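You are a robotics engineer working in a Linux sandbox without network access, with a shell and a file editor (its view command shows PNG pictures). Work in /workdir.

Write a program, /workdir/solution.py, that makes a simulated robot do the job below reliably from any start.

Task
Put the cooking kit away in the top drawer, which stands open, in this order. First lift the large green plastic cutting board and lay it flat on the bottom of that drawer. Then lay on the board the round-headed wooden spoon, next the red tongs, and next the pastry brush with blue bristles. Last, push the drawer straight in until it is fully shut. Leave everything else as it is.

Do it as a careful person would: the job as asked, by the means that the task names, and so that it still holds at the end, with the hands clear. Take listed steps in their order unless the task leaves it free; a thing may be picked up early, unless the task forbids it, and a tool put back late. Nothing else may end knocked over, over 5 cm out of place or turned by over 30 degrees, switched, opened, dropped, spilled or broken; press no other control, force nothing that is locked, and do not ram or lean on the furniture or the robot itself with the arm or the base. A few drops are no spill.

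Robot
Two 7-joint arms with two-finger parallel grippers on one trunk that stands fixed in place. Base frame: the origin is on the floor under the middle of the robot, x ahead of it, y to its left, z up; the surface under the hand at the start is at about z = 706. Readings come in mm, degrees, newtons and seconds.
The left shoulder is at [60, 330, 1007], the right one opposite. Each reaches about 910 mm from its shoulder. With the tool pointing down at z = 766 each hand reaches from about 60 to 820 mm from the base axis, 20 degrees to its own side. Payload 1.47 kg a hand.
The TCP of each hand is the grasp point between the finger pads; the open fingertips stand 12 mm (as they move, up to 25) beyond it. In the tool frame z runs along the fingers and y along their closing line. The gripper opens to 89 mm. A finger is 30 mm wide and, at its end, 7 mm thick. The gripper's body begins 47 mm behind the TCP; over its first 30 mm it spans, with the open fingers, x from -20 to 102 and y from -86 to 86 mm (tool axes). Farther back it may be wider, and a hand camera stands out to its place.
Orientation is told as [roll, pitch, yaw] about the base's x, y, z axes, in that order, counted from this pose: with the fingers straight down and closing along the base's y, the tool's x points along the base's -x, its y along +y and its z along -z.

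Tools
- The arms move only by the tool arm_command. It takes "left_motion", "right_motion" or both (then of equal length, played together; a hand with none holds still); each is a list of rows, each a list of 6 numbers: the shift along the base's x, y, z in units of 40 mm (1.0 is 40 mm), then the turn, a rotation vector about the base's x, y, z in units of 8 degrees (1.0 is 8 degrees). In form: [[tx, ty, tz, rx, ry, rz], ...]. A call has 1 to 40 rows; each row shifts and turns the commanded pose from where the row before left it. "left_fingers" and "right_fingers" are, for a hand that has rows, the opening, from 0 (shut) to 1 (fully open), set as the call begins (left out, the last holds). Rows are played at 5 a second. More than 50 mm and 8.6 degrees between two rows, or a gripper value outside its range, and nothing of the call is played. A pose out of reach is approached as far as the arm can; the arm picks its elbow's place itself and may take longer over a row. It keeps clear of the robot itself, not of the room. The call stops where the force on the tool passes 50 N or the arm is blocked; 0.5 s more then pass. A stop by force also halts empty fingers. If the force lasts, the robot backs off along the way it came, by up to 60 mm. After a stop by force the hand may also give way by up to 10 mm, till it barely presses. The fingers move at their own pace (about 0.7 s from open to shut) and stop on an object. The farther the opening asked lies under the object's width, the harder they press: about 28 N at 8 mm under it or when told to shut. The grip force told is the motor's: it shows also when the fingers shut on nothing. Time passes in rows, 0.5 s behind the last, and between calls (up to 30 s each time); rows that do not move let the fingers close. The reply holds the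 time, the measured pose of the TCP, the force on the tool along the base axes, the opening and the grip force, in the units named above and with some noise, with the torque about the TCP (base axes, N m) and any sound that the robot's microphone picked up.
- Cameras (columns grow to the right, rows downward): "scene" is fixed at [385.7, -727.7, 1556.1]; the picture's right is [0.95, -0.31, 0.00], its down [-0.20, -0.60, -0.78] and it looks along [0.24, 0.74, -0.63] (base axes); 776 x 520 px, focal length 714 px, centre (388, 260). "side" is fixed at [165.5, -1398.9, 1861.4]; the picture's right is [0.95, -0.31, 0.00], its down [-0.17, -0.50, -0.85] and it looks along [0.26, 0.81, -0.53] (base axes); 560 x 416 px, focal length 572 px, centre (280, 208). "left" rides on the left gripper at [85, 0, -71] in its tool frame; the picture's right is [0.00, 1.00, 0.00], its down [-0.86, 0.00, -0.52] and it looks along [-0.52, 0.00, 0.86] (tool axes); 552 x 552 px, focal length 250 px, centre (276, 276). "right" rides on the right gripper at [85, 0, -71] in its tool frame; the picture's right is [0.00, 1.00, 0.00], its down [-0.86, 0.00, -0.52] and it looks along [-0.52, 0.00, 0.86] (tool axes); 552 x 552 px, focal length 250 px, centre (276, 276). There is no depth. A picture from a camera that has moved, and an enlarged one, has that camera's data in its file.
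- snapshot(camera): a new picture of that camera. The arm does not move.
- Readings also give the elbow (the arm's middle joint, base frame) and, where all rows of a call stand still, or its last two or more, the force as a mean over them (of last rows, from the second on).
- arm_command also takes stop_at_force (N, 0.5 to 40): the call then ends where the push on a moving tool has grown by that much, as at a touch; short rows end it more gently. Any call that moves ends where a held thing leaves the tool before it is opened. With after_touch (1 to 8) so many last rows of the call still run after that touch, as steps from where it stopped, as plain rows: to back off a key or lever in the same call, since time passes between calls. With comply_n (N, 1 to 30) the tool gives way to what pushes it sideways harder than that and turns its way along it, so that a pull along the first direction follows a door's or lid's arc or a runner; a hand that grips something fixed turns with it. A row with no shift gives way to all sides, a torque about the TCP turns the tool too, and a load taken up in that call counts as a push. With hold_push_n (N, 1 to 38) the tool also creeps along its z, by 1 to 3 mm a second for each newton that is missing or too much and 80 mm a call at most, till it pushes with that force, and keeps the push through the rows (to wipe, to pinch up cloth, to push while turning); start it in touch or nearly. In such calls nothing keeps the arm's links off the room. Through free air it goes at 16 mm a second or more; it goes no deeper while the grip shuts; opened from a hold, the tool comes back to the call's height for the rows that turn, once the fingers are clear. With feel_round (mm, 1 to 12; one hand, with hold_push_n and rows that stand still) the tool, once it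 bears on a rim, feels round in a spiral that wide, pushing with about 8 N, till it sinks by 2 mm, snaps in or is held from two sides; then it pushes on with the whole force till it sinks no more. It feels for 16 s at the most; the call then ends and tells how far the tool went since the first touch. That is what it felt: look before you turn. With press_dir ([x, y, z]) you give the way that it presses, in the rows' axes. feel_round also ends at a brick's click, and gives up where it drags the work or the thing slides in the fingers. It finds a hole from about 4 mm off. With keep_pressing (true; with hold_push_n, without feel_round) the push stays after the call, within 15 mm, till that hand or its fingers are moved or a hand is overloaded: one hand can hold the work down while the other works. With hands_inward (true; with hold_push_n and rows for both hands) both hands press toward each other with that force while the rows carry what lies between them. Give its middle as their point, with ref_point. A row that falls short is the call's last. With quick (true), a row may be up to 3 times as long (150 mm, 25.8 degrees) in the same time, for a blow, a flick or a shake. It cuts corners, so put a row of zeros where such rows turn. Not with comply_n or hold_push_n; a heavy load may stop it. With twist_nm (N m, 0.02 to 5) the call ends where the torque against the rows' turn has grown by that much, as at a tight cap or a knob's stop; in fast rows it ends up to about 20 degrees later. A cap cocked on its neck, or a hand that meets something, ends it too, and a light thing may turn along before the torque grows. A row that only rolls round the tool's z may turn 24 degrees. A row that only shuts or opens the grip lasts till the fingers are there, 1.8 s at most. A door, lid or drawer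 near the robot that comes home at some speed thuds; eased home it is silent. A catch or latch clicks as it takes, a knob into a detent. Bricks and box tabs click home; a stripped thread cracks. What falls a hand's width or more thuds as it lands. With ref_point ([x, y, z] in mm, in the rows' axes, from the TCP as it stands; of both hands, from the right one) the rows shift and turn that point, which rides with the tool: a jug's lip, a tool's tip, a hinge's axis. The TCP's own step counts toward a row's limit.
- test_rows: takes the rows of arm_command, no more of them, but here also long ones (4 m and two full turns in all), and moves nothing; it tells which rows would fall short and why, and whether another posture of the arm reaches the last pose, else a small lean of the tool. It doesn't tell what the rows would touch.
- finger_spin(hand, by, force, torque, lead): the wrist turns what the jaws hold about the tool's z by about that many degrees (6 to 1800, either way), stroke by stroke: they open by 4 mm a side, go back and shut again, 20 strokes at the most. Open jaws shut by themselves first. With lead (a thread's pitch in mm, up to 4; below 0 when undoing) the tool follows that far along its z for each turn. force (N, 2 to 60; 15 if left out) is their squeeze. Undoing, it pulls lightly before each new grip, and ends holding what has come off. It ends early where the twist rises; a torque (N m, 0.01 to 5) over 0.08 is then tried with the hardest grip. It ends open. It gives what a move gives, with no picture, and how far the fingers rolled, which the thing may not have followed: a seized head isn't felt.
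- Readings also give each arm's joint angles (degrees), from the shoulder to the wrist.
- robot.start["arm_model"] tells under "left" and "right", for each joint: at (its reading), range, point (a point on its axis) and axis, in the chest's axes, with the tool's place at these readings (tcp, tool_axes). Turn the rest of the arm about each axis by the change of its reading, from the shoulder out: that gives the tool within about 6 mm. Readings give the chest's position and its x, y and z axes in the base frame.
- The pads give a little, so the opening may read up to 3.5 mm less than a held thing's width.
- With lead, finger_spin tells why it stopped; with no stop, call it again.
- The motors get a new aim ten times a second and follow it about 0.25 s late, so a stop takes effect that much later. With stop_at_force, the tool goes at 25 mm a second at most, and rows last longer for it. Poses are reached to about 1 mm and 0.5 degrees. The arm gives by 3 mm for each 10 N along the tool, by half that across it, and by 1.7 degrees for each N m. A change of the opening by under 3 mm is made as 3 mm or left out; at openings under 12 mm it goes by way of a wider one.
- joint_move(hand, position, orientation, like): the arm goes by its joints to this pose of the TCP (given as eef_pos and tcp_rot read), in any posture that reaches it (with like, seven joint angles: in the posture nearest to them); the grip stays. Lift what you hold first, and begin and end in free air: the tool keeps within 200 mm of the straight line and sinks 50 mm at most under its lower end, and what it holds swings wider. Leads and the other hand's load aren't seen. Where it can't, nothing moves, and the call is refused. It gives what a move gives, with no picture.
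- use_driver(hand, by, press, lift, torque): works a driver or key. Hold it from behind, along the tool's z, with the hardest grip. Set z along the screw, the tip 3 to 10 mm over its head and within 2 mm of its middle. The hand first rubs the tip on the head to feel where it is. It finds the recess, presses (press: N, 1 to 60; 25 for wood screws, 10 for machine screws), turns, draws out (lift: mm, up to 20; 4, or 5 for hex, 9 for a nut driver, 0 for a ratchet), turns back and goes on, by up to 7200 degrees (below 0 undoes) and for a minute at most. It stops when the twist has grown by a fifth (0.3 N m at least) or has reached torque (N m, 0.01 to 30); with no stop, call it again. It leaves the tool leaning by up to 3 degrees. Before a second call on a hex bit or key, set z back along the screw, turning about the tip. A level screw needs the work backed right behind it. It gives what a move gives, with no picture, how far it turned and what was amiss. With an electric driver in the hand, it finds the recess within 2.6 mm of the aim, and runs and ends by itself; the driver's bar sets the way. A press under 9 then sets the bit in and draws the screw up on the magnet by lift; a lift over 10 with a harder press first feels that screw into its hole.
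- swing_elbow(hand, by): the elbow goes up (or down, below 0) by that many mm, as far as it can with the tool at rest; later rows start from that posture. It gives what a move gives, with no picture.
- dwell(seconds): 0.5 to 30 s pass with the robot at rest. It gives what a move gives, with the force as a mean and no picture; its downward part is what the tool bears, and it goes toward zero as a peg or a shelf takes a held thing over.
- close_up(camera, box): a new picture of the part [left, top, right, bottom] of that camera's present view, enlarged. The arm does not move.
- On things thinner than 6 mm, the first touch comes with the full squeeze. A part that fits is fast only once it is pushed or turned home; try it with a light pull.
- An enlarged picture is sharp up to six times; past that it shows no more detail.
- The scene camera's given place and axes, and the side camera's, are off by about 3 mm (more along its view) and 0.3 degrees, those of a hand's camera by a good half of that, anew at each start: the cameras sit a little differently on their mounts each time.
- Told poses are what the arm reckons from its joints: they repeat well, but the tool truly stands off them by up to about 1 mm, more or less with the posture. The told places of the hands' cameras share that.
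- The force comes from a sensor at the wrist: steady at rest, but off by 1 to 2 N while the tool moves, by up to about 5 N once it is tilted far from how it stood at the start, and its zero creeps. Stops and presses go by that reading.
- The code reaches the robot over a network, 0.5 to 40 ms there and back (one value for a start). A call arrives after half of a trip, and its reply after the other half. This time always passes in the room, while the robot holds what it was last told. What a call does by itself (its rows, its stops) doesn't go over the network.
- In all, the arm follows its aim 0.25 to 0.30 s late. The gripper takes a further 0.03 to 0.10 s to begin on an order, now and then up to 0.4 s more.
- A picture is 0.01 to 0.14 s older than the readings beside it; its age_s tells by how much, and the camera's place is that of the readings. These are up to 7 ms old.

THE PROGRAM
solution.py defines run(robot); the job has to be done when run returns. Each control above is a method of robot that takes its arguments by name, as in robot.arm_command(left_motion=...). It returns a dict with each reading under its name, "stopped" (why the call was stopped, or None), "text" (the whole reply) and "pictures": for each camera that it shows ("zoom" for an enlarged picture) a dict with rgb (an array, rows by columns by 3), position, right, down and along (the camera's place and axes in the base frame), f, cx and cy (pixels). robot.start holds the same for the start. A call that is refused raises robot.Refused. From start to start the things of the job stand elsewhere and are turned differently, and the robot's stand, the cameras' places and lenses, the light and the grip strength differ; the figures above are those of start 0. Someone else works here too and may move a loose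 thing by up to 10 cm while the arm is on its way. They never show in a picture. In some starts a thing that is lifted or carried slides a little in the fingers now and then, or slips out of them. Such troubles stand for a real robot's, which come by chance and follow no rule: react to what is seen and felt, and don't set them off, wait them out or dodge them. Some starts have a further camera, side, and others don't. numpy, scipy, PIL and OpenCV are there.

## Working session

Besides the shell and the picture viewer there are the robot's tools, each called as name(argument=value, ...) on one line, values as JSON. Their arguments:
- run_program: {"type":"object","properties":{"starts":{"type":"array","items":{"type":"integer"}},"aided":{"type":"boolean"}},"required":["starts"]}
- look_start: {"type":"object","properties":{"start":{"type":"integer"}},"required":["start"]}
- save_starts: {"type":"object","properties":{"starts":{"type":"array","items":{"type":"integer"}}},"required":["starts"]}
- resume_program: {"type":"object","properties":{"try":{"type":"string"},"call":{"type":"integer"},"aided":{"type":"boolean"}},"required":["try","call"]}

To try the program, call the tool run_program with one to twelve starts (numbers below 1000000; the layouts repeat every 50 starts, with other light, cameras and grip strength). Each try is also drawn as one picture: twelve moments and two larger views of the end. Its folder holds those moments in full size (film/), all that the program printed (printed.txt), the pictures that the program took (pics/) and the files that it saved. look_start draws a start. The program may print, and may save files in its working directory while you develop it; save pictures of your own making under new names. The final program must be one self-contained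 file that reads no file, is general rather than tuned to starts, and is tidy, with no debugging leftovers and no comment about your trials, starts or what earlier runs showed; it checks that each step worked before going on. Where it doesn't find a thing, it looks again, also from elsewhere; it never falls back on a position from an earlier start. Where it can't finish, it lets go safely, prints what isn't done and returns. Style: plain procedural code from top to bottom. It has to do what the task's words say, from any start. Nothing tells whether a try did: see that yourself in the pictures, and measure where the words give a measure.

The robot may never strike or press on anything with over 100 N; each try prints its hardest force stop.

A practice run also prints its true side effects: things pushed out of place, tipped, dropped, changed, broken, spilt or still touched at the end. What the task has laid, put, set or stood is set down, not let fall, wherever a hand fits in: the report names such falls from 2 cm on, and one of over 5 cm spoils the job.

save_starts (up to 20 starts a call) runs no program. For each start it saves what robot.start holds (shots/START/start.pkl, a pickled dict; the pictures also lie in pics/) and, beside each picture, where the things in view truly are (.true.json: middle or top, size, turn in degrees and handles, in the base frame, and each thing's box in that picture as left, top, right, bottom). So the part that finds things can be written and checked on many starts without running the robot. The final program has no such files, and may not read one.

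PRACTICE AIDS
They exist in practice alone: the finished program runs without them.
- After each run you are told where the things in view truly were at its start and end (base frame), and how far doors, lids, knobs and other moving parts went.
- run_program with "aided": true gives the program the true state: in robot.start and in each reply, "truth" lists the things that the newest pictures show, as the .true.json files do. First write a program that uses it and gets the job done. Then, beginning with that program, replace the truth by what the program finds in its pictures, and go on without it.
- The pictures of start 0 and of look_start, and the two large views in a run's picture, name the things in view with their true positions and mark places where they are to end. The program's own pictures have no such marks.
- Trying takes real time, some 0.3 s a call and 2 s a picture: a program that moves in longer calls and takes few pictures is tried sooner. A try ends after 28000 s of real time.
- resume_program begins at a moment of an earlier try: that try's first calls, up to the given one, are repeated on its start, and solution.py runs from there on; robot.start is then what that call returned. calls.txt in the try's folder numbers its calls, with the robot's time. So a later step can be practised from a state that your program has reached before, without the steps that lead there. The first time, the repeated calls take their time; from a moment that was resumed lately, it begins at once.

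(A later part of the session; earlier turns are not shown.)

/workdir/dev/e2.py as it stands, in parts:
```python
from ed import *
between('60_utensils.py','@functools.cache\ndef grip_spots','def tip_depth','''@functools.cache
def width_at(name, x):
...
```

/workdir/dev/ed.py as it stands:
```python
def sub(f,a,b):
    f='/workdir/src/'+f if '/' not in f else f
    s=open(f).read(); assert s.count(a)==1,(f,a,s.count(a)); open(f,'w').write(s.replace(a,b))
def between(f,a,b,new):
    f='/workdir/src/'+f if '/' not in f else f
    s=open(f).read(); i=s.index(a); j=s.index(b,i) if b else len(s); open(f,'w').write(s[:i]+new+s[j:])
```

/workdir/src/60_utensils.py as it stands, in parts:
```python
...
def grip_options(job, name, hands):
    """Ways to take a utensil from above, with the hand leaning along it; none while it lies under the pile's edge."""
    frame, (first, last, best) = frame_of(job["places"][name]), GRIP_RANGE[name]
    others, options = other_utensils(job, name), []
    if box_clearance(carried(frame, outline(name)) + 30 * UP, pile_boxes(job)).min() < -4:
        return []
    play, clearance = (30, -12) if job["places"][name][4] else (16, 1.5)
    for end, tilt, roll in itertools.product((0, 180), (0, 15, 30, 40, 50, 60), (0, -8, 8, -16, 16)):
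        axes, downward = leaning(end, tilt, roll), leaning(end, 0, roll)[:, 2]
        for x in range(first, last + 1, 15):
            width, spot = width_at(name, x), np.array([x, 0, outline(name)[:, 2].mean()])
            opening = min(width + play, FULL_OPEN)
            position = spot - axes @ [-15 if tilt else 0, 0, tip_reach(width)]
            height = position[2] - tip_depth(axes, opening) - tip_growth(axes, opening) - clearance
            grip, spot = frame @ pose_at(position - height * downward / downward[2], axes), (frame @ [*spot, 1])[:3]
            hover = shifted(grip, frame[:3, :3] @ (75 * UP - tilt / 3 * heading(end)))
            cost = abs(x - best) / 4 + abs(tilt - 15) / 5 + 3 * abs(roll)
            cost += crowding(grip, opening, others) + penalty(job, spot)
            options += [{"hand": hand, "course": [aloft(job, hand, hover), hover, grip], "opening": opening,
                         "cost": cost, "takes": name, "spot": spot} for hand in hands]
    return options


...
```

View /workdir/runs/050_start71/film.png

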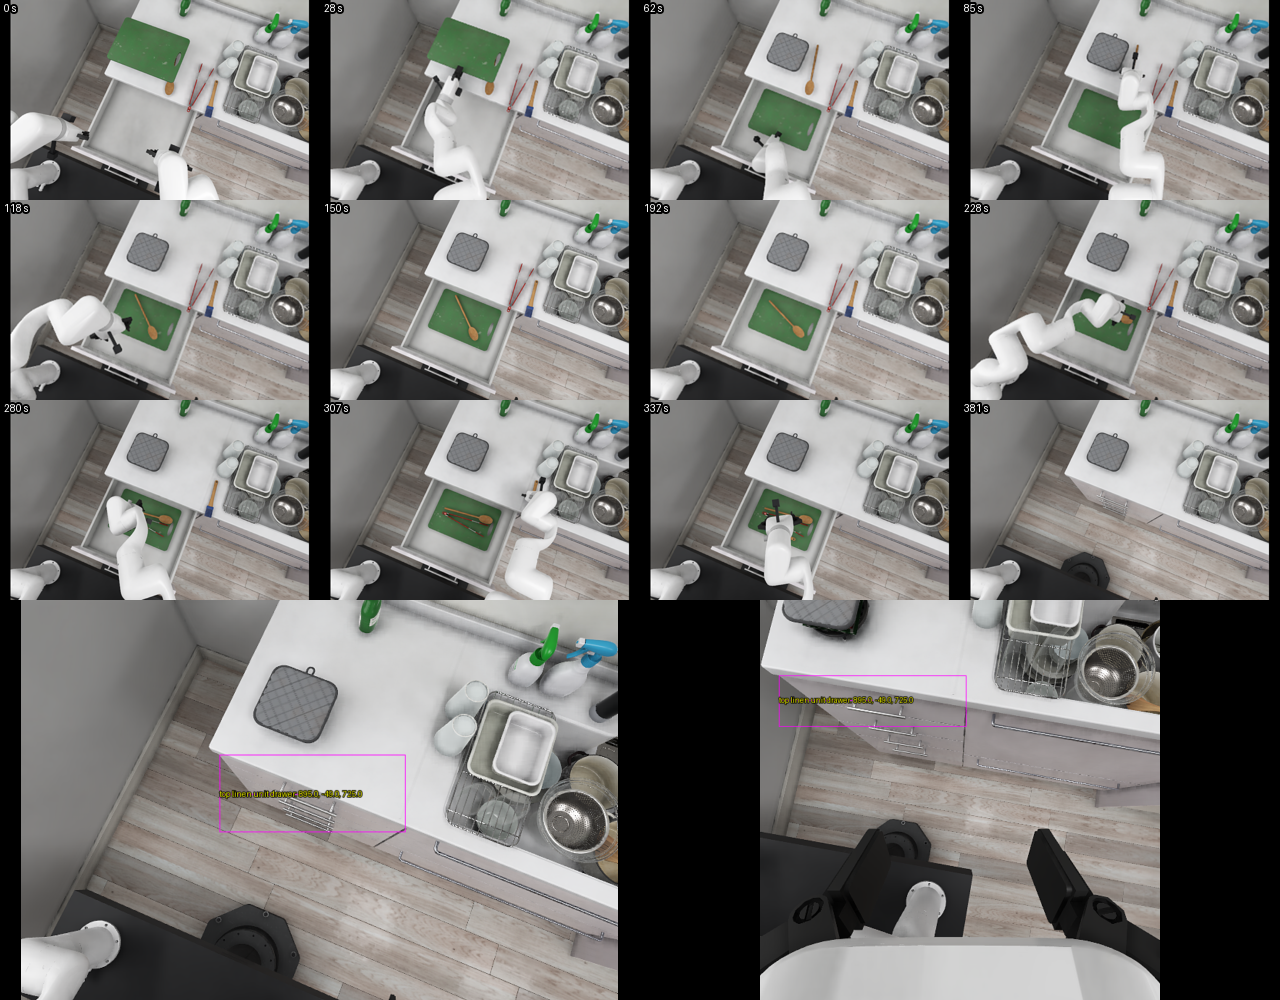

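```bash
cd /workdir; sed -n 60,215p runs/050_start71/log.txt | grep -v "see b" | sed 's/ q \[.*\]  */ /' | cut -c1-150; ls runs/050_start71/film
```

```text
  [52] 97s arm r [-114.6  -54.8  895.2] t30 y12 F [0.5 0.6 0. ] w 0.0 20.9 stopped in row 11 (right hand): the held thing left the tool; the commanded
Setback: stopped in row 11 (right hand): the held thing left the tool; the commanded pose is now the measured one.
  [53] 98s arm r [-114.2  -54.9  895.5] t30 y12 F [0.2 0.1 0.1] w 0.0 20.8 
  [54] 100s arm r [-114.2  -54.9  895.5] t30 y12 F [0.3 0.1 0. ] w 28.0 0.1 
  [55] 102s arm r [-114.   -55.1  955. ] t30 y12 F [ 0.3 -0.2  0. ] w 28.0 0.0 
  [56] 104s arm r [-115.   -54.6 1059.5] t30 y12 F [ 0.  -0.1  0. ] w 28.0 0.1 
  [57] 105s joi r [-338.4 -342.2 1236.4] t35 y10 F [ 0.3 -0.2  0.1] w 28.0 0.0 
  [58] 107s arm r [-338.  -342.2 1236.7] t35 y10 F [ 0.2 -0.2  0. ] w 88.8 0.0 
      see spoon [-117.5    8.9  716.5 -132.9    0. ] 1.0 err [-1.8  1.4] -0.0 true [-119.7    8.6  724. ] tilt 0 z [716.0, 732.0] @62
      see tongs [ 111.7 -210.8  850.    -2.5    0. ] 0.92 err [0.7 0.6] 0.4 true [ 121.7 -198.   865. ] tilt 1 z [849.0, 881.0] @62
   plan carry spoon 2.2 ('left', 'spoon', 40, 15, '[-81.4   5.  716.5 -90.3]', 12)
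  [63] 118s joi l [-253.4   52.2 1060.1] t15 y-132 F [-0.1 -0.2  0.3] w 88.8 0.0 
  [64] 121s arm l [-146.7  -22.2  821.3] t15 y-134 F [ 0.  -0.2  0.3] w 88.8 0.0 
      see spoon [-119.8    7.8  716.5 -132.7    0. ] 0.94 err [0.7 0.5] 0.2 true [-119.7    8.6  724. ] tilt 0 z [716.0, 732.0] @66
      see tongs [ 117.1 -210.4  850.    -2.7    0. ] 0.83 err [6.  1.3] 0.2 true [ 121.7 -198.   865. ] tilt 1 z [849.0, 881.0] @66
   plan carry spoon 0.9 ('left', 'spoon', 40, 15, '[-84.    0.7 716.5 -90.3]', 12)
  [67] 128s arm l [-152.5  -27.7  781.3] t15 y-133 F [ 0.  -0.1  0.2] w 27.5 0.1 
  [68] 130s arm l [-152.2  -27.8  749.9] t15 y-133 F [ 0.  -0.4  0.3] w 27.5 0.1 
  [69] 131s arm l [-152.3  -27.8  745.4] t15 y-133 F [-0.2  0.2  1.2] w 27.5 0.1 stopped in row 5 (left hand): the force on the tool changed by as muc
  [70] 132s arm l [-152.2  -27.9  746.6] t15 y-133 F [ 0.1 -0.2  0.2] w 27.5 0.1 
      see spoon [-120.7    6.5  716.5 -132.8    0. ] 0.82 err [2.2 0.7] 0.1 true [-119.7    8.6  724. ] tilt 0 z [716.0, 732.0] @73
  [74] 137s arm l [-151.9  -28.   746.6] t15 y-133 F [-0.3  0.1  2.2] w 10.8 25.9 
  [75] 138s arm l [-152.9  -27.7  760.1] t15 y-133 F [ 0.  -0.1  0.2] w 5.5 1.9 
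  [76] 138s arm l [-152.8  -27.7  760. ] t15 y-133 F [ 0.  -0.2  0.1] w 0.0 21.2 stopped in row 1 (left hand): the held thing left the tool; the comma
Setback: stopped in row 1 (left hand): the held thing left the tool; the commanded pose is now the measured one.
  [77] 140s arm l [-152.9  -27.7  759.9] t15 y-133 F [ 0.  -0.2  0.1] w 0.0 21.3 
  [78] 141s arm l [-152.9  -27.7  759.9] t15 y-133 F [ 0.  -0.1  0.1] w 28.0 0.1 
  [79] 144s arm l [-152.4  -27.8  875.2] t15 y-133 F [ 0.1 -0.1  0.1] w 28.0 0.0 
  [80] 145s arm l [-259.8   48.2 1060.8] t15 y-133 F [ 0.  -0.2  0.3] w 28.0 0.0 
  [81] 148s joi l [-340.1  438.3 1236.8] t35 y-10 F [ 0.2  0.8 -1.4] w 28.0 0.0 
  [82] 150s arm l [-339.8  438.1 1236.7] t35 y-10 F [ 0.3  0.9 -1.5] w 88.8 0.0 
      see spoon [-122.5    3.1  716.5 -132.4    0. ] 1.0 err [-1.2  1.9] 0.5 true [-124.7    3.6  724. ] tilt 13 z [711.0, 737.0] @86
      see tongs [ 111.7 -210.9  850.    -2.5    0. ] 0.92 err [0.7 0.6] 0.4 true [ 121.7 -198.   865. ] tilt 1 z [849.0, 881.0] @86
   plan carry spoon 1.8 ('left', 'spoon', 55, 15, '[-81.2   4.9 716.5 -90.2]', 16)
  [87] 159s joi l [-265.7   37.7 1059.4] t15 y-132 F [-0.1 -0.1  0. ] w 88.8 0.0 
  [88] 161s arm l [-161.3  -39.1  821.7] t15 y-133 F [ 0.4 -0.5  0.4] w 88.8 0.1 
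      see spoon [-123.7    0.7  716.5 -132.6    0. ] 0.91 err [1.5 2.7] 0.3 true [-124.7    3.6  724. ] tilt 13 z [711.0, 737.0] @90
      see tongs [ 116.9 -210.4  850.    -2.8    0. ] 0.83 err [5.9 1.3] 0.1 true [ 121.7 -198.   865. ] tilt 1 z [849.0, 881.0] @90
   plan carry spoon 1.0 ('left', 'spoon', 55, 15, '[-81.6  -1.5 716.5 -90.4]', 16)
  [91] 168s arm l [-167.   -45.7  780.7] t15 y-133 F [ 0.  -0.1  0.3] w 44.8 0.1 
  [92] 170s arm l [-166.4  -45.7  750.4] t15 y-132 F [-0.1 -0.3  0.1] w 44.8 0.0 
  [93] 171s arm l [-166.3  -45.5  744.3] t15 y-132 F [-0.4  0.1  1. ] w 44.8 0.1 stopped in row 6 (left hand): the force on the tool changed by as muc
  [94] 172s arm l [-166.2  -45.3  746.4] t15 y-132 F [-0.2 -0.2  0.1] w 44.8 0.0 
      see spoon [-124.3    3.   716.5 -133.     0. ] 0.86 err [0.2 0.7] -0.1 true [-124.7    3.6  724. ] tilt 13 z [711.0, 737.0] @97
  [98] 177s arm l [-163.5  -46.9  753.1] t15 y-131 F [-0.1  1.1  9. ] w 14.0 25.9 
  [99] 178s arm l [-168.7  -44.7  757.3] t15 y-134 F [ 0.1 -0.3  4.4] w 0.0 19.9 
  [100] 179s arm l [-148.3  -52.9  757.8] t15 y-124 F [-0.2 -0.3  0. ] w 0.0 20.6 stopped in row 3 (left hand): the held thing left the tool; the comm
Setback: stopped in row 3 (left hand): the held thing left the tool; the commanded pose is now the measured one.
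  [101] 180s arm l [-148.4  -52.8  757.6] t15 y-123 F [-0.1 -0.2  0. ] w 0.0 21.0 
  [102] 182s arm l [-148.3  -52.9  758. ] t15 y-123 F [-0.2 -0.3  0.1] w 44.8 0.1 
  [103] 184s arm l [-147.9  -52.7  875.2] t15 y-123 F [ 0.  -0.2 -0.1] w 44.8 0.0 
  [104] 187s arm l [-251.3   25.1 1058.3] t15 y-123 F [ 0.  -0.3  0. ] w 44.8 0.0 
  [105] 189s joi l [-339.1  437.7 1236.2] t35 y-10 F [ 0.3  0.9 -1.5] w 44.8 0.1 
  [106] 191s arm l [-339.3  437.8 1236.3] t35 y-10 F [ 0.1  0.9 -1.7] w 88.8 0.0 
      see spoon [-129.1   -0.8  716.5 -113.9    0. ] 1.0 err [-0.2  1.6] 0.0 true [-130.7   -0.4  724. ] tilt 13 z [711.0, 737.0] @110
      see tongs [ 111.7 -210.9  850.    -2.5    0. ] 0.92 err [0.7 0.6] 0.4 true [ 121.7 -198.   865. ] tilt 1 z [849.0, 881.0] @110
   plan carry spoon 2.3 ('left', 'spoon', 70, 15, '[-81.7   5.  716.5 -90.2]', 19)
  [111] 201s joi l [-258.7   15.3 1059.6] t15 y-114 F [-0.3 -0.2 -0.2] w 88.8 0.1 
  [112] 204s arm l [-160.6  -69.   822.3] t15 y-114 F [-0.1 -0.2 -0.2] w 88.8 0.0 
      see spoon [-130.1   -2.7  716.5 -114.9    0. ] 0.96 err [1.8 1.4] -1.0 true [-130.7   -0.4  724. ] tilt 13 z [711.0, 737.0] @114
      see tongs [ 118.  -210.5  850.    -2.8    0. ] 0.83 err [7.  1.3] 0.1 true [ 121.7 -198.   865. ] tilt 1 z [849.0, 881.0] @114
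   plan carry spoon 0.9 ('left', 'spoon', 70, 15, '[-83.8   2.6 716.5 -90.4]', 20)
  [115] 211s arm l [-162.8  -73.9  780.2] t15 y-115 F [ 0.  -0.2 -0.1] w 56.8 0.0 
  [116] 213s arm l [-162.8  -73.5  749.5] t15 y-115 F [-0.2 -0.2 -0.1] w 56.8 0.1 
  [117] 215s arm l [-162.2  -74.1  742.4] t15 y-115 F [-0.3 -0.1  0.3] w 56.8 0.0 stopped in row 7 (left hand): the force on the tool changed by as mu
  [118] 216s arm l [-163.8  -73.4  746.3] t15 y-115 F [-0.2 -0.2 -0.4] w 56.8 0.1 
      see spoon [-130.5   -0.2  716.5 -113.7    0. ] 0.86 err [-0.2  0.1] 0.2 true [-130.7   -0.4  724. ] tilt 13 z [711.0, 737.0] @121
  [122] 220s arm l [-158.7  -75.5  756.2] t15 y-111 F [ 1.4 -0.1 11.5] w 16.5 26.1 
  [123] 221s arm l [-164.3  -73.3  758.3] t15 y-116 F [ 1.6 -1.   8. ] w 14.0 26.1 
  [124] 222s arm l [-147.6  -75.6  759.7] t15 y-112 F [-2.6 -0.6  8.4] w 12.5 25.4 
  [125] 224s arm l [-83.4 -75.2 759.8] t15 y-89 F [-2.   0.2  6.4] w 12.0 25.8 
  [126] 224s arm l [-83.1 -75.2 759.8] t15 y-90 F [-1.1  1.2  5.8] w 12.0 26.0 
  [127] 226s arm l [-83.8 -74.  759.9] t15 y-90 F [-0.4  0.3  0.3] w 12.0 26.2 stopped in row 3 (left hand): the force on the tool changed by as much 
  [128] 227s arm l [-84.1 -74.  759.4] t15 y-92 F [-0.3 -0.1 -0.6] w 56.8 0.1 
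  [129] 228s arm l [-85.1 -75.9 781.1] t15 y-90 F [-0.3 -0.2 -0.5] w 56.8 0.1 
  [130] 229s arm l [-83.7 -74.5 850.3] t15 y-89 F [-0.4  0.2 -0.6] w 56.8 0.0 
  [131] 231s arm l [-83.2 -75.8 850. ] t15 y-89 F [-0.2 -0.  -0.7] w 88.8 0.1 
      see spoon [-104.9   -7.7  716.5  -83.7    0. ] 0.97 err [2.4 0.5] 0.2 true [-105.7   -5.4  724. ] tilt 0 z [716.0, 732.0] @133
      see tongs [ 118.1 -210.5  850.    -2.8    0. ] 0.83 err [7.  1.3] 0.1 true [ 121.7 -198.   865. ] tilt 1 z [849.0, 881.0] @133
  [134] 236s arm l [-189.4    1.5 1059.8] t15 y-90 F [-0.1 -0.1 -0.9] w 88.5 0.0 
Done: lay the spoon on the board.
      see spoon [-103.9   -4.9  716.5  -80.     0. ] 0.76 err [-0.2  1.8] 3.9 true [-105.7   -5.4  724. ] tilt 0 z [716.0, 732.0] @136
      see tongs [ 112.6 -210.6  850.    -2.7    0. ] 0.89 err [1.6 0.9] 0.2 true [ 121.7 -198.   865. ] tilt 1 z [849.0, 881.0] @136
   plan carry tongs 2.7 ('right', 'tongs', -25, 15, '[-160.3    4.2  716.5  -90.3]', 4)
  [137] 243s joi l [-339.4  438.3 1237.1] t35 y-10 F [ 0.1  1.  -2. ] w 88.8 0.2 
  [138] 245s joi r [ -32.5 -224.4 1058.8] t15 y-2 F [ 0.   0.  -0.6] w 88.8 0.0 
  [139] 247s arm r [  96.7 -209.5  955.8] t15 y-3 F [ 0.6 -0.2  0.4] w 88.8 0.1 
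      see spoon [-98.8  -3.1 716.5 -83.    0. ] 1.0 err [-1.5  7.1] 0.9 true [-105.7   -5.4  724. ] tilt 0 z [716.0, 732.0] @141
      see tongs [ 106.3 -210.6  850.    -2.6    0. ] 0.79 err [-4.7  0.6] 0.3 true [ 121.7 -198.   865. ] tilt 1 z [849.0, 881.0] @141
   plan carry tongs 1.2 ('right', 'tongs', -25, 15, '[-153.8    7.   716.5  -90. ]', 7)
  [142] 252s arm r [  89.9 -210.   913.9] t15 y-3 F [ 0.3 -0.4  0.1] w 56.8 0.1 
  [143] 254s arm r [  90.  -210.2  882.7] t15 y-3 F [ 0.4 -0.1  0.1] w 56.8 0.0 
  [144] 256s arm r [  89.7 -210.4  875. ] t15 y-2 F [ 0.1 -0.2  0.2] w 56.8 0.2 stopped in row 8 (right hand): the force on the tool changed by as muc
  [145] 258s arm r [  89.7 -209.1  879.2] t15 y-3 F [ 0.  -0.2 -0.2] w 56.8 0.0 
      see tongs [ 104.4 -210.4  850.    -2.5    0. ] 0.77 err [-6.6  0.7] 0.4 true [ 121.7 -198.   865. ] tilt 1 z [849.0, 881.0] @148
  [149] 261s arm r [  89.9 -210.   879.7] t15 y-2 F [ 1.3 -0.1  1.6] w 12.8 23.8 
  [150] 262s arm r [  89.4 -208.8  893.1] t15 y-2 F [ 0.2 -0.1 -1.5] w 12.8 23.2 
  [151] 265s arm r [-178.1 -106.9  896. ] t15 y-4 F [ 0.3  0.  -1.6] w 12.8 24.1 
  [152] 270s arm r [-153.9   23.3  788.3] t15 y-90 F [ 0.5 -0.1 -2.1] w 12.8 23.7 
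  [153] 272s arm r [-154.5   23.4  759.1] t15 y-90 F [ 1.   0.6 -0.7] w 12.8 24.3 
  [154] 274s arm r [-153.9   23.5  748.2] t15 y-91 F [ 0.7  0.4 -0.8] w 12.8 23.6 stopped in row 6 (right hand): the force on the tool changed by as m
  [155] 276s arm r [-154.    23.4  748. ] t15 y-91 F [ 0.6  0.1 -0.8] w 56.8 0.0 
  [156] 277s arm r [-153.5   23.2  781.4] t15 y-90 F [ 0.4 -0.1 -1. ] w 56.8 0.1 
  [157] 278s arm r [-154.7   23.8  849.9] t15 y-89 F [ 0.4 -0.1 -0.7] w 56.8 0.1 
  [158] 280s arm r [-153.8   24.4  850.2] t15 y-89 F [ 0.4 -0.1 -0.8] w 88.8 0.0 
      see spoon [-103.5   -7.9  716.5  -83.     0. ] 1.0 err [2.8 1.9] 0.9 true [-105.7   -5.4  724. ] tilt 0 z [716.0, 732.0] @160
      see tongs [-152.9    6.5  716.5  -91.     0. ] 0.82 err [-2.7  0.5] -0.1 true [-139.7   -6.4  731. ] tilt 0 z [716.0, 746.0] @160
  [161] 285s arm r [-235.8  -42.9 1059.8] t15 y-90 F [ 0.6 -0.2 -0.8] w 88.8 0.0 
Done: lay the tongs on the board.
      see spoon [-98.5  -3.8 716.5 -83.3   0. ] 0.95 err [-0.7  7.3] 0.6 true [-105.7   -5.4  724. ] tilt 0 z [716.0, 732.0] @163
      see tongs [-146.3    7.2  716.5  -91.3    0. ] 0.55 err [-3.5  7.1] -0.4 true [-139.7   -6.4  731. ] tilt 0 z [716.0, 746.0] @163
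   plan carry brush 2.2 ('right', 'brush', 10, 15, '[-232.4   10.8  716.5   90.1]', 8)
  [164] 294s joi r [ -40.6 -297.3 1059.5] t15 y6 F [ 0.3  0.  -0.3] w 88.8 0.0 
  [165] 296s arm r [  88.2 -301.2  956.1] t15 y5 F [ 0.3 -0.1 -0.5] w 88.8 0.1 
      see spoon [-98.1  -3.7 716.5 -83.5   0. ] 0.95 err [-0.8  7.7] 0.4 true [-105.7   -5.4  724. ] tilt 0 z [716.0, 732.0] @167
      see tongs [-151.8    2.5  716.5  -88.8    0. ] 0.41 err [1.3 1.7] 2.1 true [-139.7   -6.4  731. ] tilt 0 z [716.0, 746.0] @167
   plan carry brush 0.9 ('right', 'brush', 10, 15, '[-226.     6.3  716.5   89.8]', 9)
  [168] 303s arm r [  89.8 -302.6  914. ] t15 y6 F [ 0.2 -0.1 -0.2] w 38.5 0.0 
  [169] 304s arm r [  90.  -302.5  882.3] t15 y6 F [0.3 0.  0. ] w 38.5 0.0 
  [170] 306s arm r [  90.1 -302.8  877.4] t15 y6 F [0.3 0.2 0.9] w 38.5 0.1 stopped in row 6 (right hand): the force on the tool changed by as much as
  [171] 307s arm r [  88.6 -302.5  878.4] t15 y5 F [ 0.1 -0.3 -0.4] w 38.5 0.1 
  [175] 310s arm r [  88.7 -302.1  878.9] t15 y5 F [ 0.1 -0.6  0.3] w 20.8 25.9 
  [176] 311s arm r [  89.9 -302.4  894.3] t15 y5 F [ 0.2 -0.3 -0.4] w 20.8 26.1 
  [177] 315s arm r [-128.1   10.1  894.7] t15 y6 F [ 0.2 -0.4 -0.3] w 20.8 25.9 
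  [178] 320s arm r [-226.5    9.1  787.4] t15 y-90 F [ 0.6  0.  -1.3] w 20.8 25.8 
  [179] 321s arm r [-225.8    8.2  759.7] t15 y-91 F [ 0.6  0.1 -1.1] w 20.8 26.3 
  [180] 323s arm r [-225.3    8.3  745.3] t15 y-91 F [ 0.8 -0.2 -0.2] w 20.8 25.5 stopped in row 8 (right hand): the force on the tool changed by as m
  [181] 325s arm r [-225.3    8.3  745.3] t15 y-91 F [ 0.7 -0.1 -0.6] w 39.5 0.0 
  [182] 326s arm r [-226.2    7.7  780.8] t15 y-91 F [ 0.4 -0.2 -1.1] w 39.5 0.2 
  [183] 327s arm r [-226.2    9.3  850.6] t15 y-88 F [ 0.3 -0.2 -0.7] w 39.5 0.0 
  [184] 329s arm r [-226.     8.9  849.8] t15 y-88 F [ 0.4 -0.1 -0.9] w 88.8 0.0 
00_0s.png
01_28s.png
02_62s.png
03_85s.png
04_118s.png
05_150s.png
06_192s.png
07_228s.png
08_280s.png
09_307s.png
10_337s.png
11_381s.png
```

```bash
cd /workdir/dev; python3 - <<'E'
from ed import *
sub('60_utensils.py','cost = abs(x - best) / 4 + abs(tilt - 15) / 5 + 3 * abs(roll)','cost = abs(x - best) / 4 + width / 6 + abs(tilt - 15) / 5 + 3 * abs(roll)')
E
cd ..; ./mk
```

```text
1614 solution.py
```

run_program(starts=[100,101,102,104,105,106,107,108,110,112,113,114], aided=true)

```text
start 100: the program ran to its end; ended at 265 s after 128 calls; force stops 0; side effects: none; picture: runs/051_start100/film.png
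truly, at the start (base frame, mm): plastic board middle [870.0, 60.0, 917.0], turned -90.0 degrees; top linen unit drawer inside top [513.0, -49.0, 706.0], turned -90.0 degrees; wooden spoon middle [874.0, -109.0, 858.0], turned 180.0 degrees; tongs middle [825.0, -226.0, 865.0], turned 0.0 degrees; pastry brush middle [777.0, -320.0, 856.0], turned 172.0 degrees; top linen unit drawer middle [445.0, -49.0, 725.0], slid to 450.0 (shut 0.0, open 495.0)
truly, at the end (base frame, mm): plastic board middle [991.0, -53.0, 711.0], turned -90.0 degrees; wooden spoon middle [1040.0, -54.0, 724.0], turned 90.0 degrees; tongs middle [976.0, -69.0, 731.0], turned -92.0 degrees; pastry brush middle [890.0, -57.0, 722.0], turned 90.0 degrees; top linen unit drawer middle [895.0, -49.0, 725.0], slid to -0.0 (shut 0.0, open 495.0)
truly, parts that move: top linen unit drawer slides from 0 (shut) to 495 (open) mm: 450 at the start, -0 to 450 on the way, -0 at the end; soap dispenser pump slides from 0 (shut) to 13 (open) mm: -0 at the start, -0 to -0 on the way, -0 at the end; second linen unit drawer slides from 0 (shut) to 495 (open) mm: 0 at the start, 0 to 0 on the way, 0 at the end

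start 101: the program ran to its end; ended at 294 s after 143 calls; force stops 0; side effects: none; picture: runs/051_start101/film.png
truly, at the start (base frame, mm): plastic board middle [870.0, 110.0, 917.0], turned -90.0 degrees; top linen unit drawer inside top [513.0, 1.0, 706.0], turned -90.0 degrees; wooden spoon middle [731.0, 51.0, 858.0], turned -93.0 degrees; tongs middle [825.0, -176.0, 865.0], turned 0.0 degrees; pastry brush middle [764.0, -321.0, 856.0], turned 178.0 degrees; top linen unit drawer middle [445.0, 1.0, 725.0], slid to 450.0 (shut 0.0, open 495.0)
truly, at the end (base frame, mm): plastic board middle [990.0, -6.0, 711.0], turned -90.0 degrees; wooden spoon middle [1049.0, -4.0, 724.0], turned -90.0 degrees; tongs middle [987.0, -16.0, 731.0], turned -91.0 degrees; pastry brush middle [890.0, -7.0, 722.0], turned 89.0 degrees; top linen unit drawer middle [895.0, 1.0, 725.0], slid to -0.0 (shut 0.0, open 495.0)
truly, parts that move: top linen unit drawer slides from 0 (shut) to 495 (open) mm: 450 at the start, -0 to 450 on the way, -0 at the end; soap dispenser pump slides from 0 (shut) to 13 (open) mm: -0 at the start, -0 to -0 on the way, -0 at the end; second linen unit drawer slides from 0 (shut) to 495 (open) mm: 0 at the start, 0 to 0 on the way, 0 at the end; third linen unit drawer slides from 0 (shut) to 495 (open) mm: 0 at the start, 0 to 0 on the way, 0 at the end
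Setback: the fingers met something above the spoon.

start 102: the program ran to its end; ended at 300 s after 150 calls; force stops 0; side effects: none; picture: runs/051_start102/film.png
truly, at the start (base frame, mm): plastic board middle [870.0, 110.0, 917.0], turned -90.0 degrees; top linen unit drawer inside top [513.0, 1.0, 706.0], turned -90.0 degrees; wooden spoon middle [890.0, -137.0, 858.0], turned -177.0 degrees; tongs middle [793.0, -58.0, 865.0], turned -179.0 degrees; pastry brush middle [749.0, -259.0, 857.0], turned 165.0 degrees; top linen unit drawer middle [445.0, 1.0, 725.0], slid to 450.0 (shut 0.0, open 495.0)
truly, at the end (base frame, mm): plastic board middle [992.0, 5.0, 711.0], turned -90.0 degrees; wooden spoon middle [1048.0, 12.0, 724.0], turned -90.0 degrees; tongs middle [986.0, 9.0, 731.0], turned -90.0 degrees; pastry brush middle [900.0, 0.0, 722.0], turned 89.0 degrees; top linen unit drawer middle [895.0, 1.0, 725.0], slid to -0.0 (shut 0.0, open 495.0)
truly, parts that move: top linen unit drawer slides from 0 (shut) to 495 (open) mm: 450 at the start, -0 to 450 on the way, -0 at the end; soap dispenser pump slides from 0 (shut) to 13 (open) mm: -0 at the start, -0 to -0 on the way, -0 at the end; second linen unit drawer slides from 0 (shut) to 495 (open) mm: 0 at the start, 0 to 0 on the way, 0 at the end
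Setback: the spoon turned out to lie elsewhere.

start 104: the program ran to its end; ended at 293 s after 147 calls; force stops 0; side effects: none; picture: runs/051_start104/film.png
truly, at the start (base frame, mm): plastic board middle [870.0, 360.0, 917.0], turned -90.0 degrees; top linen unit drawer inside top [513.0, 251.0, 706.0], turned -90.0 degrees; wooden spoon middle [886.0, 182.0, 858.0], turned 13.0 degrees; tongs middle [825.0, 75.0, 865.0], turned 0.0 degrees; pastry brush middle [753.0, -76.0, 856.0], turned -175.0 degrees; top linen unit drawer middle [445.0, 251.0, 725.0], slid to 450.0 (shut 0.0, open 495.0); glass tumbler middle [796.0, -168.0, 901.0], turned -90.0 degrees
truly, at the end (base frame, mm): plastic board middle [949.0, 218.0, 711.0], turned -90.0 degrees; wooden spoon middle [1007.0, 213.0, 724.0], turned 90.0 degrees; tongs middle [913.0, 229.0, 731.0], turned 90.0 degrees; pastry brush middle [855.0, 222.0, 722.0], turned -87.0 degrees; top linen unit drawer middle [895.0, 251.0, 725.0], slid to -0.0 (shut 0.0, open 495.0)
truly, parts that move: top linen unit drawer slides from 0 (shut) to 495 (open) mm: 450 at the start, -0 to 450 on the way, -0 at the end; soap dispenser pump slides from 0 (shut) to 13 (open) mm: -0 at the start, -0 to -0 on the way, -0 at the end; second linen unit drawer slides from 0 (shut) to 495 (open) mm: 0 at the start, 0 to 0 on the way, 0 at the end
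Setback: stopped in row 6 (left hand): the held thing left the tool; the commanded pose is now the measured on
Setback: the fingers met something above the brush.

start 105: the program ran to its end; ended at 275 s after 129 calls; force stops 0; side effects: none; picture: runs/051_start105/film.png
truly, at the start (base frame, mm): plastic board middle [870.0, 160.0, 917.0], turned -90.0 degrees; top linen unit drawer inside top [513.0, 51.0, 706.0], turned -90.0 degrees; wooden spoon middle [847.0, -25.0, 858.0], turned -176.0 degrees; tongs middle [825.0, -126.0, 865.0], turned 0.0 degrees; pastry brush middle [790.0, -200.0, 857.0], turned 0.0 degrees; top linen unit drawer middle [445.0, 51.0, 725.0], slid to 450.0 (shut 0.0, open 495.0)
truly, at the end (base frame, mm): plastic board middle [985.0, 50.0, 711.0], turned -90.0 degrees; wooden spoon middle [1039.0, 81.0, 724.0], turned -90.0 degrees; tongs middle [974.0, 36.0, 731.0], turned -94.0 degrees; pastry brush middle [889.0, 52.0, 722.0], turned -89.0 degrees; top linen unit drawer middle [895.0, 51.0, 725.0], slid to -0.0 (shut 0.0, open 495.0)
truly, parts that move: top linen unit drawer slides from 0 (shut) to 495 (open) mm: 450 at the start, -0 to 450 on the way, -0 at the end; soap dispenser pump slides from 0 (shut) to 13 (open) mm: -0 at the start, -0 to -0 on the way, -0 at the end; second linen unit drawer slides from 0 (shut) to 495 (open) mm: 0 at the start, 0 to 0 on the way, 0 at the end; third linen unit drawer slides from 0 (shut) to 495 (open) mm: 0 at the start, 0 to 0 on the way, 0 at the end

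start 106: the program ran to its end; ended at 268 s after 128 calls; force stops 0; side effects: none; picture: runs/051_start106/film.png
truly, at the start (base frame, mm): plastic board middle [870.0, 60.0, 917.0], turned -90.0 degrees; top linen unit drawer inside top [513.0, -49.0, 706.0], turned -90.0 degrees; wooden spoon middle [869.0, -115.0, 858.0], turned -176.0 degrees; tongs middle [782.0, -225.0, 863.0], turned 10.0 degrees; pastry brush middle [790.0, -300.0, 857.0], turned 0.0 degrees; top linen unit drawer middle [445.0, -49.0, 725.0], slid to 450.0 (shut 0.0, open 495.0)
truly, at the end (base frame, mm): plastic board middle [991.0, -45.0, 711.0], turned -90.0 degrees; wooden spoon middle [1042.0, -51.0, 724.0], turned 90.0 degrees; tongs middle [975.0, -54.0, 731.0], turned -93.0 degrees; pastry brush middle [891.0, -39.0, 722.0], turned -90.0 degrees; top linen unit drawer middle [895.0, -49.0, 725.0], slid to 0.0 (shut 0.0, open 495.0)
truly, parts that move: top linen unit drawer slides from 0 (shut) to 495 (open) mm: 450 at the start, -0 to 450 on the way, 0 at the end; soap dispenser pump slides from 0 (shut) to 13 (open) mm: -0 at the start, -0 to -0 on the way, -0 at the end; second linen unit drawer slides from 0 (shut) to 495 (open) mm: 0 at the start, 0 to 0 on the way, 0 at the end

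start 107: the program ran to its end; ended at 271 s after 129 calls; force stops 0; side effects: none; picture: runs/051_start107/film.png
truly, at the start (base frame, mm): plastic board middle [870.0, -40.0, 917.0], turned -90.0 degrees; top linen unit drawer inside top [513.0, -149.0, 706.0], turned -90.0 degrees; wooden spoon middle [849.0, -230.0, 858.0], turned -8.0 degrees; tongs middle [815.0, -333.0, 865.0], turned -175.0 degrees; pastry brush middle [790.0, -400.0, 857.0], turned 0.0 degrees; top linen unit drawer middle [445.0, -149.0, 725.0], slid to 450.0 (shut 0.0, open 495.0)
truly, at the end (base frame, mm): plastic board middle [991.0, -149.0, 711.0], turned -90.0 degrees; wooden spoon middle [1044.0, -160.0, 724.0], turned -90.0 degrees; tongs middle [951.0, -144.0, 731.0], turned 90.0 degrees; pastry brush middle [894.0, -157.0, 722.0], turned -90.0 degrees; top linen unit drawer middle [895.0, -149.0, 725.0], slid to -0.0 (shut 0.0, open 495.0)
truly, parts that move: top linen unit drawer slides from 0 (shut) to 495 (open) mm: 450 at the start, -0 to 450 on the way, -0 at the end; soap dispenser pump slides from 0 (shut) to 13 (open) mm: -0 at the start, -0 to -0 on the way, -0 at the end; second linen unit drawer slides from 0 (shut) to 495 (open) mm: 0 at the start, 0 to 0 on the way, 0 at the end

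start 108: the program ran to its end; ended at 265 s after 128 calls; force stops 0; side effects: none; picture: runs/051_start108/film.png
truly, at the start (base frame, mm): plastic board middle [870.0, 60.0, 917.0], turned -90.0 degrees; top linen unit drawer inside top [513.0, -49.0, 706.0], turned -90.0 degrees; wooden spoon middle [873.0, -133.0, 858.0], turned 7.0 degrees; tongs middle [825.0, -226.0, 865.0], turned 0.0 degrees; pastry brush middle [775.0, -325.0, 856.0], turned -155.0 degrees; top linen unit drawer middle [445.0, -49.0, 725.0], slid to 450.0 (shut 0.0, open 495.0)
truly, at the end (base frame, mm): plastic board middle [985.0, -50.0, 711.0], turned -90.0 degrees; wooden spoon middle [1035.0, -53.0, 724.0], turned -90.0 degrees; tongs middle [971.0, -62.0, 731.0], turned -91.0 degrees; pastry brush middle [892.0, -53.0, 722.0], turned 92.0 degrees; top linen unit drawer middle [895.0, -49.0, 725.0], slid to 0.0 (shut 0.0, open 495.0)
truly, parts that move: top linen unit drawer slides from 0 (shut) to 495 (open) mm: 450 at the start, -0 to 450 on the way, 0 at the end; soap dispenser pump slides from 0 (shut) to 13 (open) mm: -0 at the start, -0 to -0 on the way, -0 at the end; second linen unit drawer slides from 0 (shut) to 495 (open) mm: 0 at the start, 0 to 0 on the way, 0 at the end; third linen unit drawer slides from 0 (shut) to 495 (open) mm: 0 at the start, 0 to 0 on the way, 0 at the end

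start 110: the program ran to its end; ended at 284 s after 139 calls; force stops 0; side effects: none; picture: runs/051_start110/film.png
truly, at the start (base frame, mm): plastic board middle [870.0, 260.0, 917.0], turned -90.0 degrees; top linen unit drawer inside top [513.0, 151.0, 706.0], turned -90.0 degrees; wooden spoon middle [814.0, 113.0, 858.0], turned -178.0 degrees; tongs middle [885.0, 0.0, 865.0], turned 168.0 degrees; pastry brush middle [745.0, -111.0, 857.0], turned -17.0 degrees; top linen unit drawer middle [446.0, 151.0, 725.0], slid to 450.0 (shut 0.0, open 495.0)
truly, at the end (base frame, mm): plastic board middle [981.0, 150.0, 711.0], turned -90.0 degrees; wooden spoon middle [1029.0, 154.0, 724.0], turned -90.0 degrees; tongs middle [965.0, 137.0, 731.0], turned -90.0 degrees; pastry brush middle [876.0, 147.0, 722.0], turned 89.0 degrees; top linen unit drawer middle [896.0, 151.0, 725.0], slid to -0.0 (shut 0.0, open 495.0)
truly, parts that move: top linen unit drawer slides from 0 (shut) to 495 (open) mm: 450 at the start, -0 to 450 on the way, -0 at the end; soap dispenser pump slides from 0 (shut) to 13 (open) mm: -0 at the start, -0 to -0 on the way, -0 at the end; second linen unit drawer slides from 0 (shut) to 495 (open) mm: 0 at the start, 0 to 0 on the way, 0 at the end
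Setback: the fingers met something above the spoon.

start 112: the program ran to its end; ended at 348 s after 177 calls; force stops 0; side effects: none; picture: runs/051_start112/film.png
truly, at the start (base frame, mm): plastic board middle [870.0, -140.0, 917.0], turned -90.0 degrees; top linen unit drawer inside top [513.0, -249.0, 706.0], turned -90.0 degrees; wooden spoon middle [973.0, -295.0, 858.0], turned -177.0 degrees; tongs middle [825.0, -426.0, 865.0], turned 0.0 degrees; pastry brush middle [790.0, -500.0, 857.0], turned 0.0 degrees; top linen unit drawer middle [445.0, -249.0, 725.0], slid to 450.0 (shut 0.0, open 495.0)
truly, at the end (base frame, mm): plastic board middle [992.0, -251.0, 711.0], turned -91.0 degrees; wooden spoon middle [1045.0, -255.0, 724.0], turned -90.0 degrees; tongs middle [959.0, -233.0, 731.0], turned 87.0 degrees; pastry brush middle [902.0, -247.0, 722.0], turned -91.0 degrees; top linen unit drawer middle [895.0, -249.0, 725.0], slid to -0.0 (shut 0.0, open 495.0)
truly, parts that move: top linen unit drawer slides from 0 (shut) to 495 (open) mm: 450 at the start, -0 to 450 on the way, -0 at the end; soap dispenser pump slides from 0 (shut) to 13 (open) mm: -0 at the start, -0 to -0 on the way, -0 at the end; second linen unit drawer slides from 0 (shut) to 495 (open) mm: 0 at the start, 0 to 0 on the way, 0 at the end; third linen unit drawer slides from 0 (shut) to 495 (open) mm: 0 at the start, 0 to 0 on the way, 0 at the end
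Setback: stopped in row 2 (right hand): the held thing left the tool; the commanded pose is now the measured o
Setback: stopped in row 18 (right hand): the held thing left the tool; the commanded pose is now the measured

start 113: the program ran to its end; ended at 333 s after 157 calls; force stops 0; side effects: none; picture: runs/051_start113/film.png
truly, at the start (base frame, mm): plastic board middle [870.0, -140.0, 917.0], turned -90.0 degrees; top linen unit drawer inside top [513.0, -249.0, 706.0], turned -90.0 degrees; wooden spoon middle [979.0, -304.0, 858.0], turned 170.0 degrees; tongs middle [842.0, -405.0, 865.0], turned 4.0 degrees; pastry brush middle [752.0, -547.0, 856.0], turned 180.0 degrees; top linen unit drawer middle [445.0, -249.0, 725.0], slid to 450.0 (shut 0.0, open 495.0)
truly, at the end (base frame, mm): plastic board middle [987.0, -243.0, 711.0], turned -90.0 degrees; wooden spoon middle [1036.0, -248.0, 724.0], turned 90.0 degrees; tongs middle [947.0, -236.0, 731.0], turned 92.0 degrees; pastry brush middle [886.0, -245.0, 722.0], turned 90.0 degrees; top linen unit drawer middle [895.0, -249.0, 725.0], slid to -0.0 (shut 0.0, open 495.0)
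truly, parts that move: top linen unit drawer slides from 0 (shut) to 495 (open) mm: 450 at the start, -0 to 450 on the way, -0 at the end; soap dispenser pump slides from 0 (shut) to 13 (open) mm: -0 at the start, -0 to -0 on the way, -0 at the end; second linen unit drawer slides from 0 (shut) to 495 (open) mm: 0 at the start, 0 to 0 on the way, 0 at the end

start 114: the program ran to its end; ended at 269 s after 128 calls; force stops 0; side effects: none; picture: runs/051_start114/film.png
truly, at the start (base frame, mm): plastic board middle [870.0, 10.0, 917.0], turned -90.0 degrees; top linen unit drawer inside top [513.0, -99.0, 706.0], turned -90.0 degrees; wooden spoon middle [847.0, -130.0, 858.0], turned -4.0 degrees; tongs middle [865.0, -246.0, 865.0], turned 14.0 degrees; pastry brush middle [790.0, -350.0, 857.0], turned 0.0 degrees; top linen unit drawer middle [445.0, -99.0, 725.0], slid to 450.0 (shut 0.0, open 495.0)
truly, at the end (base frame, mm): plastic board middle [985.0, -97.0, 711.0], turned -90.0 degrees; wooden spoon middle [1042.0, -97.0, 724.0], turned -90.0 degrees; tongs middle [972.0, -109.0, 731.0], turned -93.0 degrees; pastry brush middle [887.0, -95.0, 722.0], turned -90.0 degrees; top linen unit drawer middle [895.0, -99.0, 725.0], slid to -0.0 (shut 0.0, open 495.0)
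truly, parts that move: top linen unit drawer slides from 0 (shut) to 495 (open) mm: 450 at the start, -0 to 450 on the way, -0 at the end; soap dispenser pump slides from 0 (shut) to 13 (open) mm: -0 at the start, -0 to -0 on the way, -0 at the end; second linen unit drawer slides from 0 (shut) to 495 (open) mm: 0 at the start, 0 to 0 on the way, 0 at the end; third linen unit drawer slides from 0 (shut) to 495 (open) mm: 0 at the start, 0 to 0 on the way, 0 at the end
```

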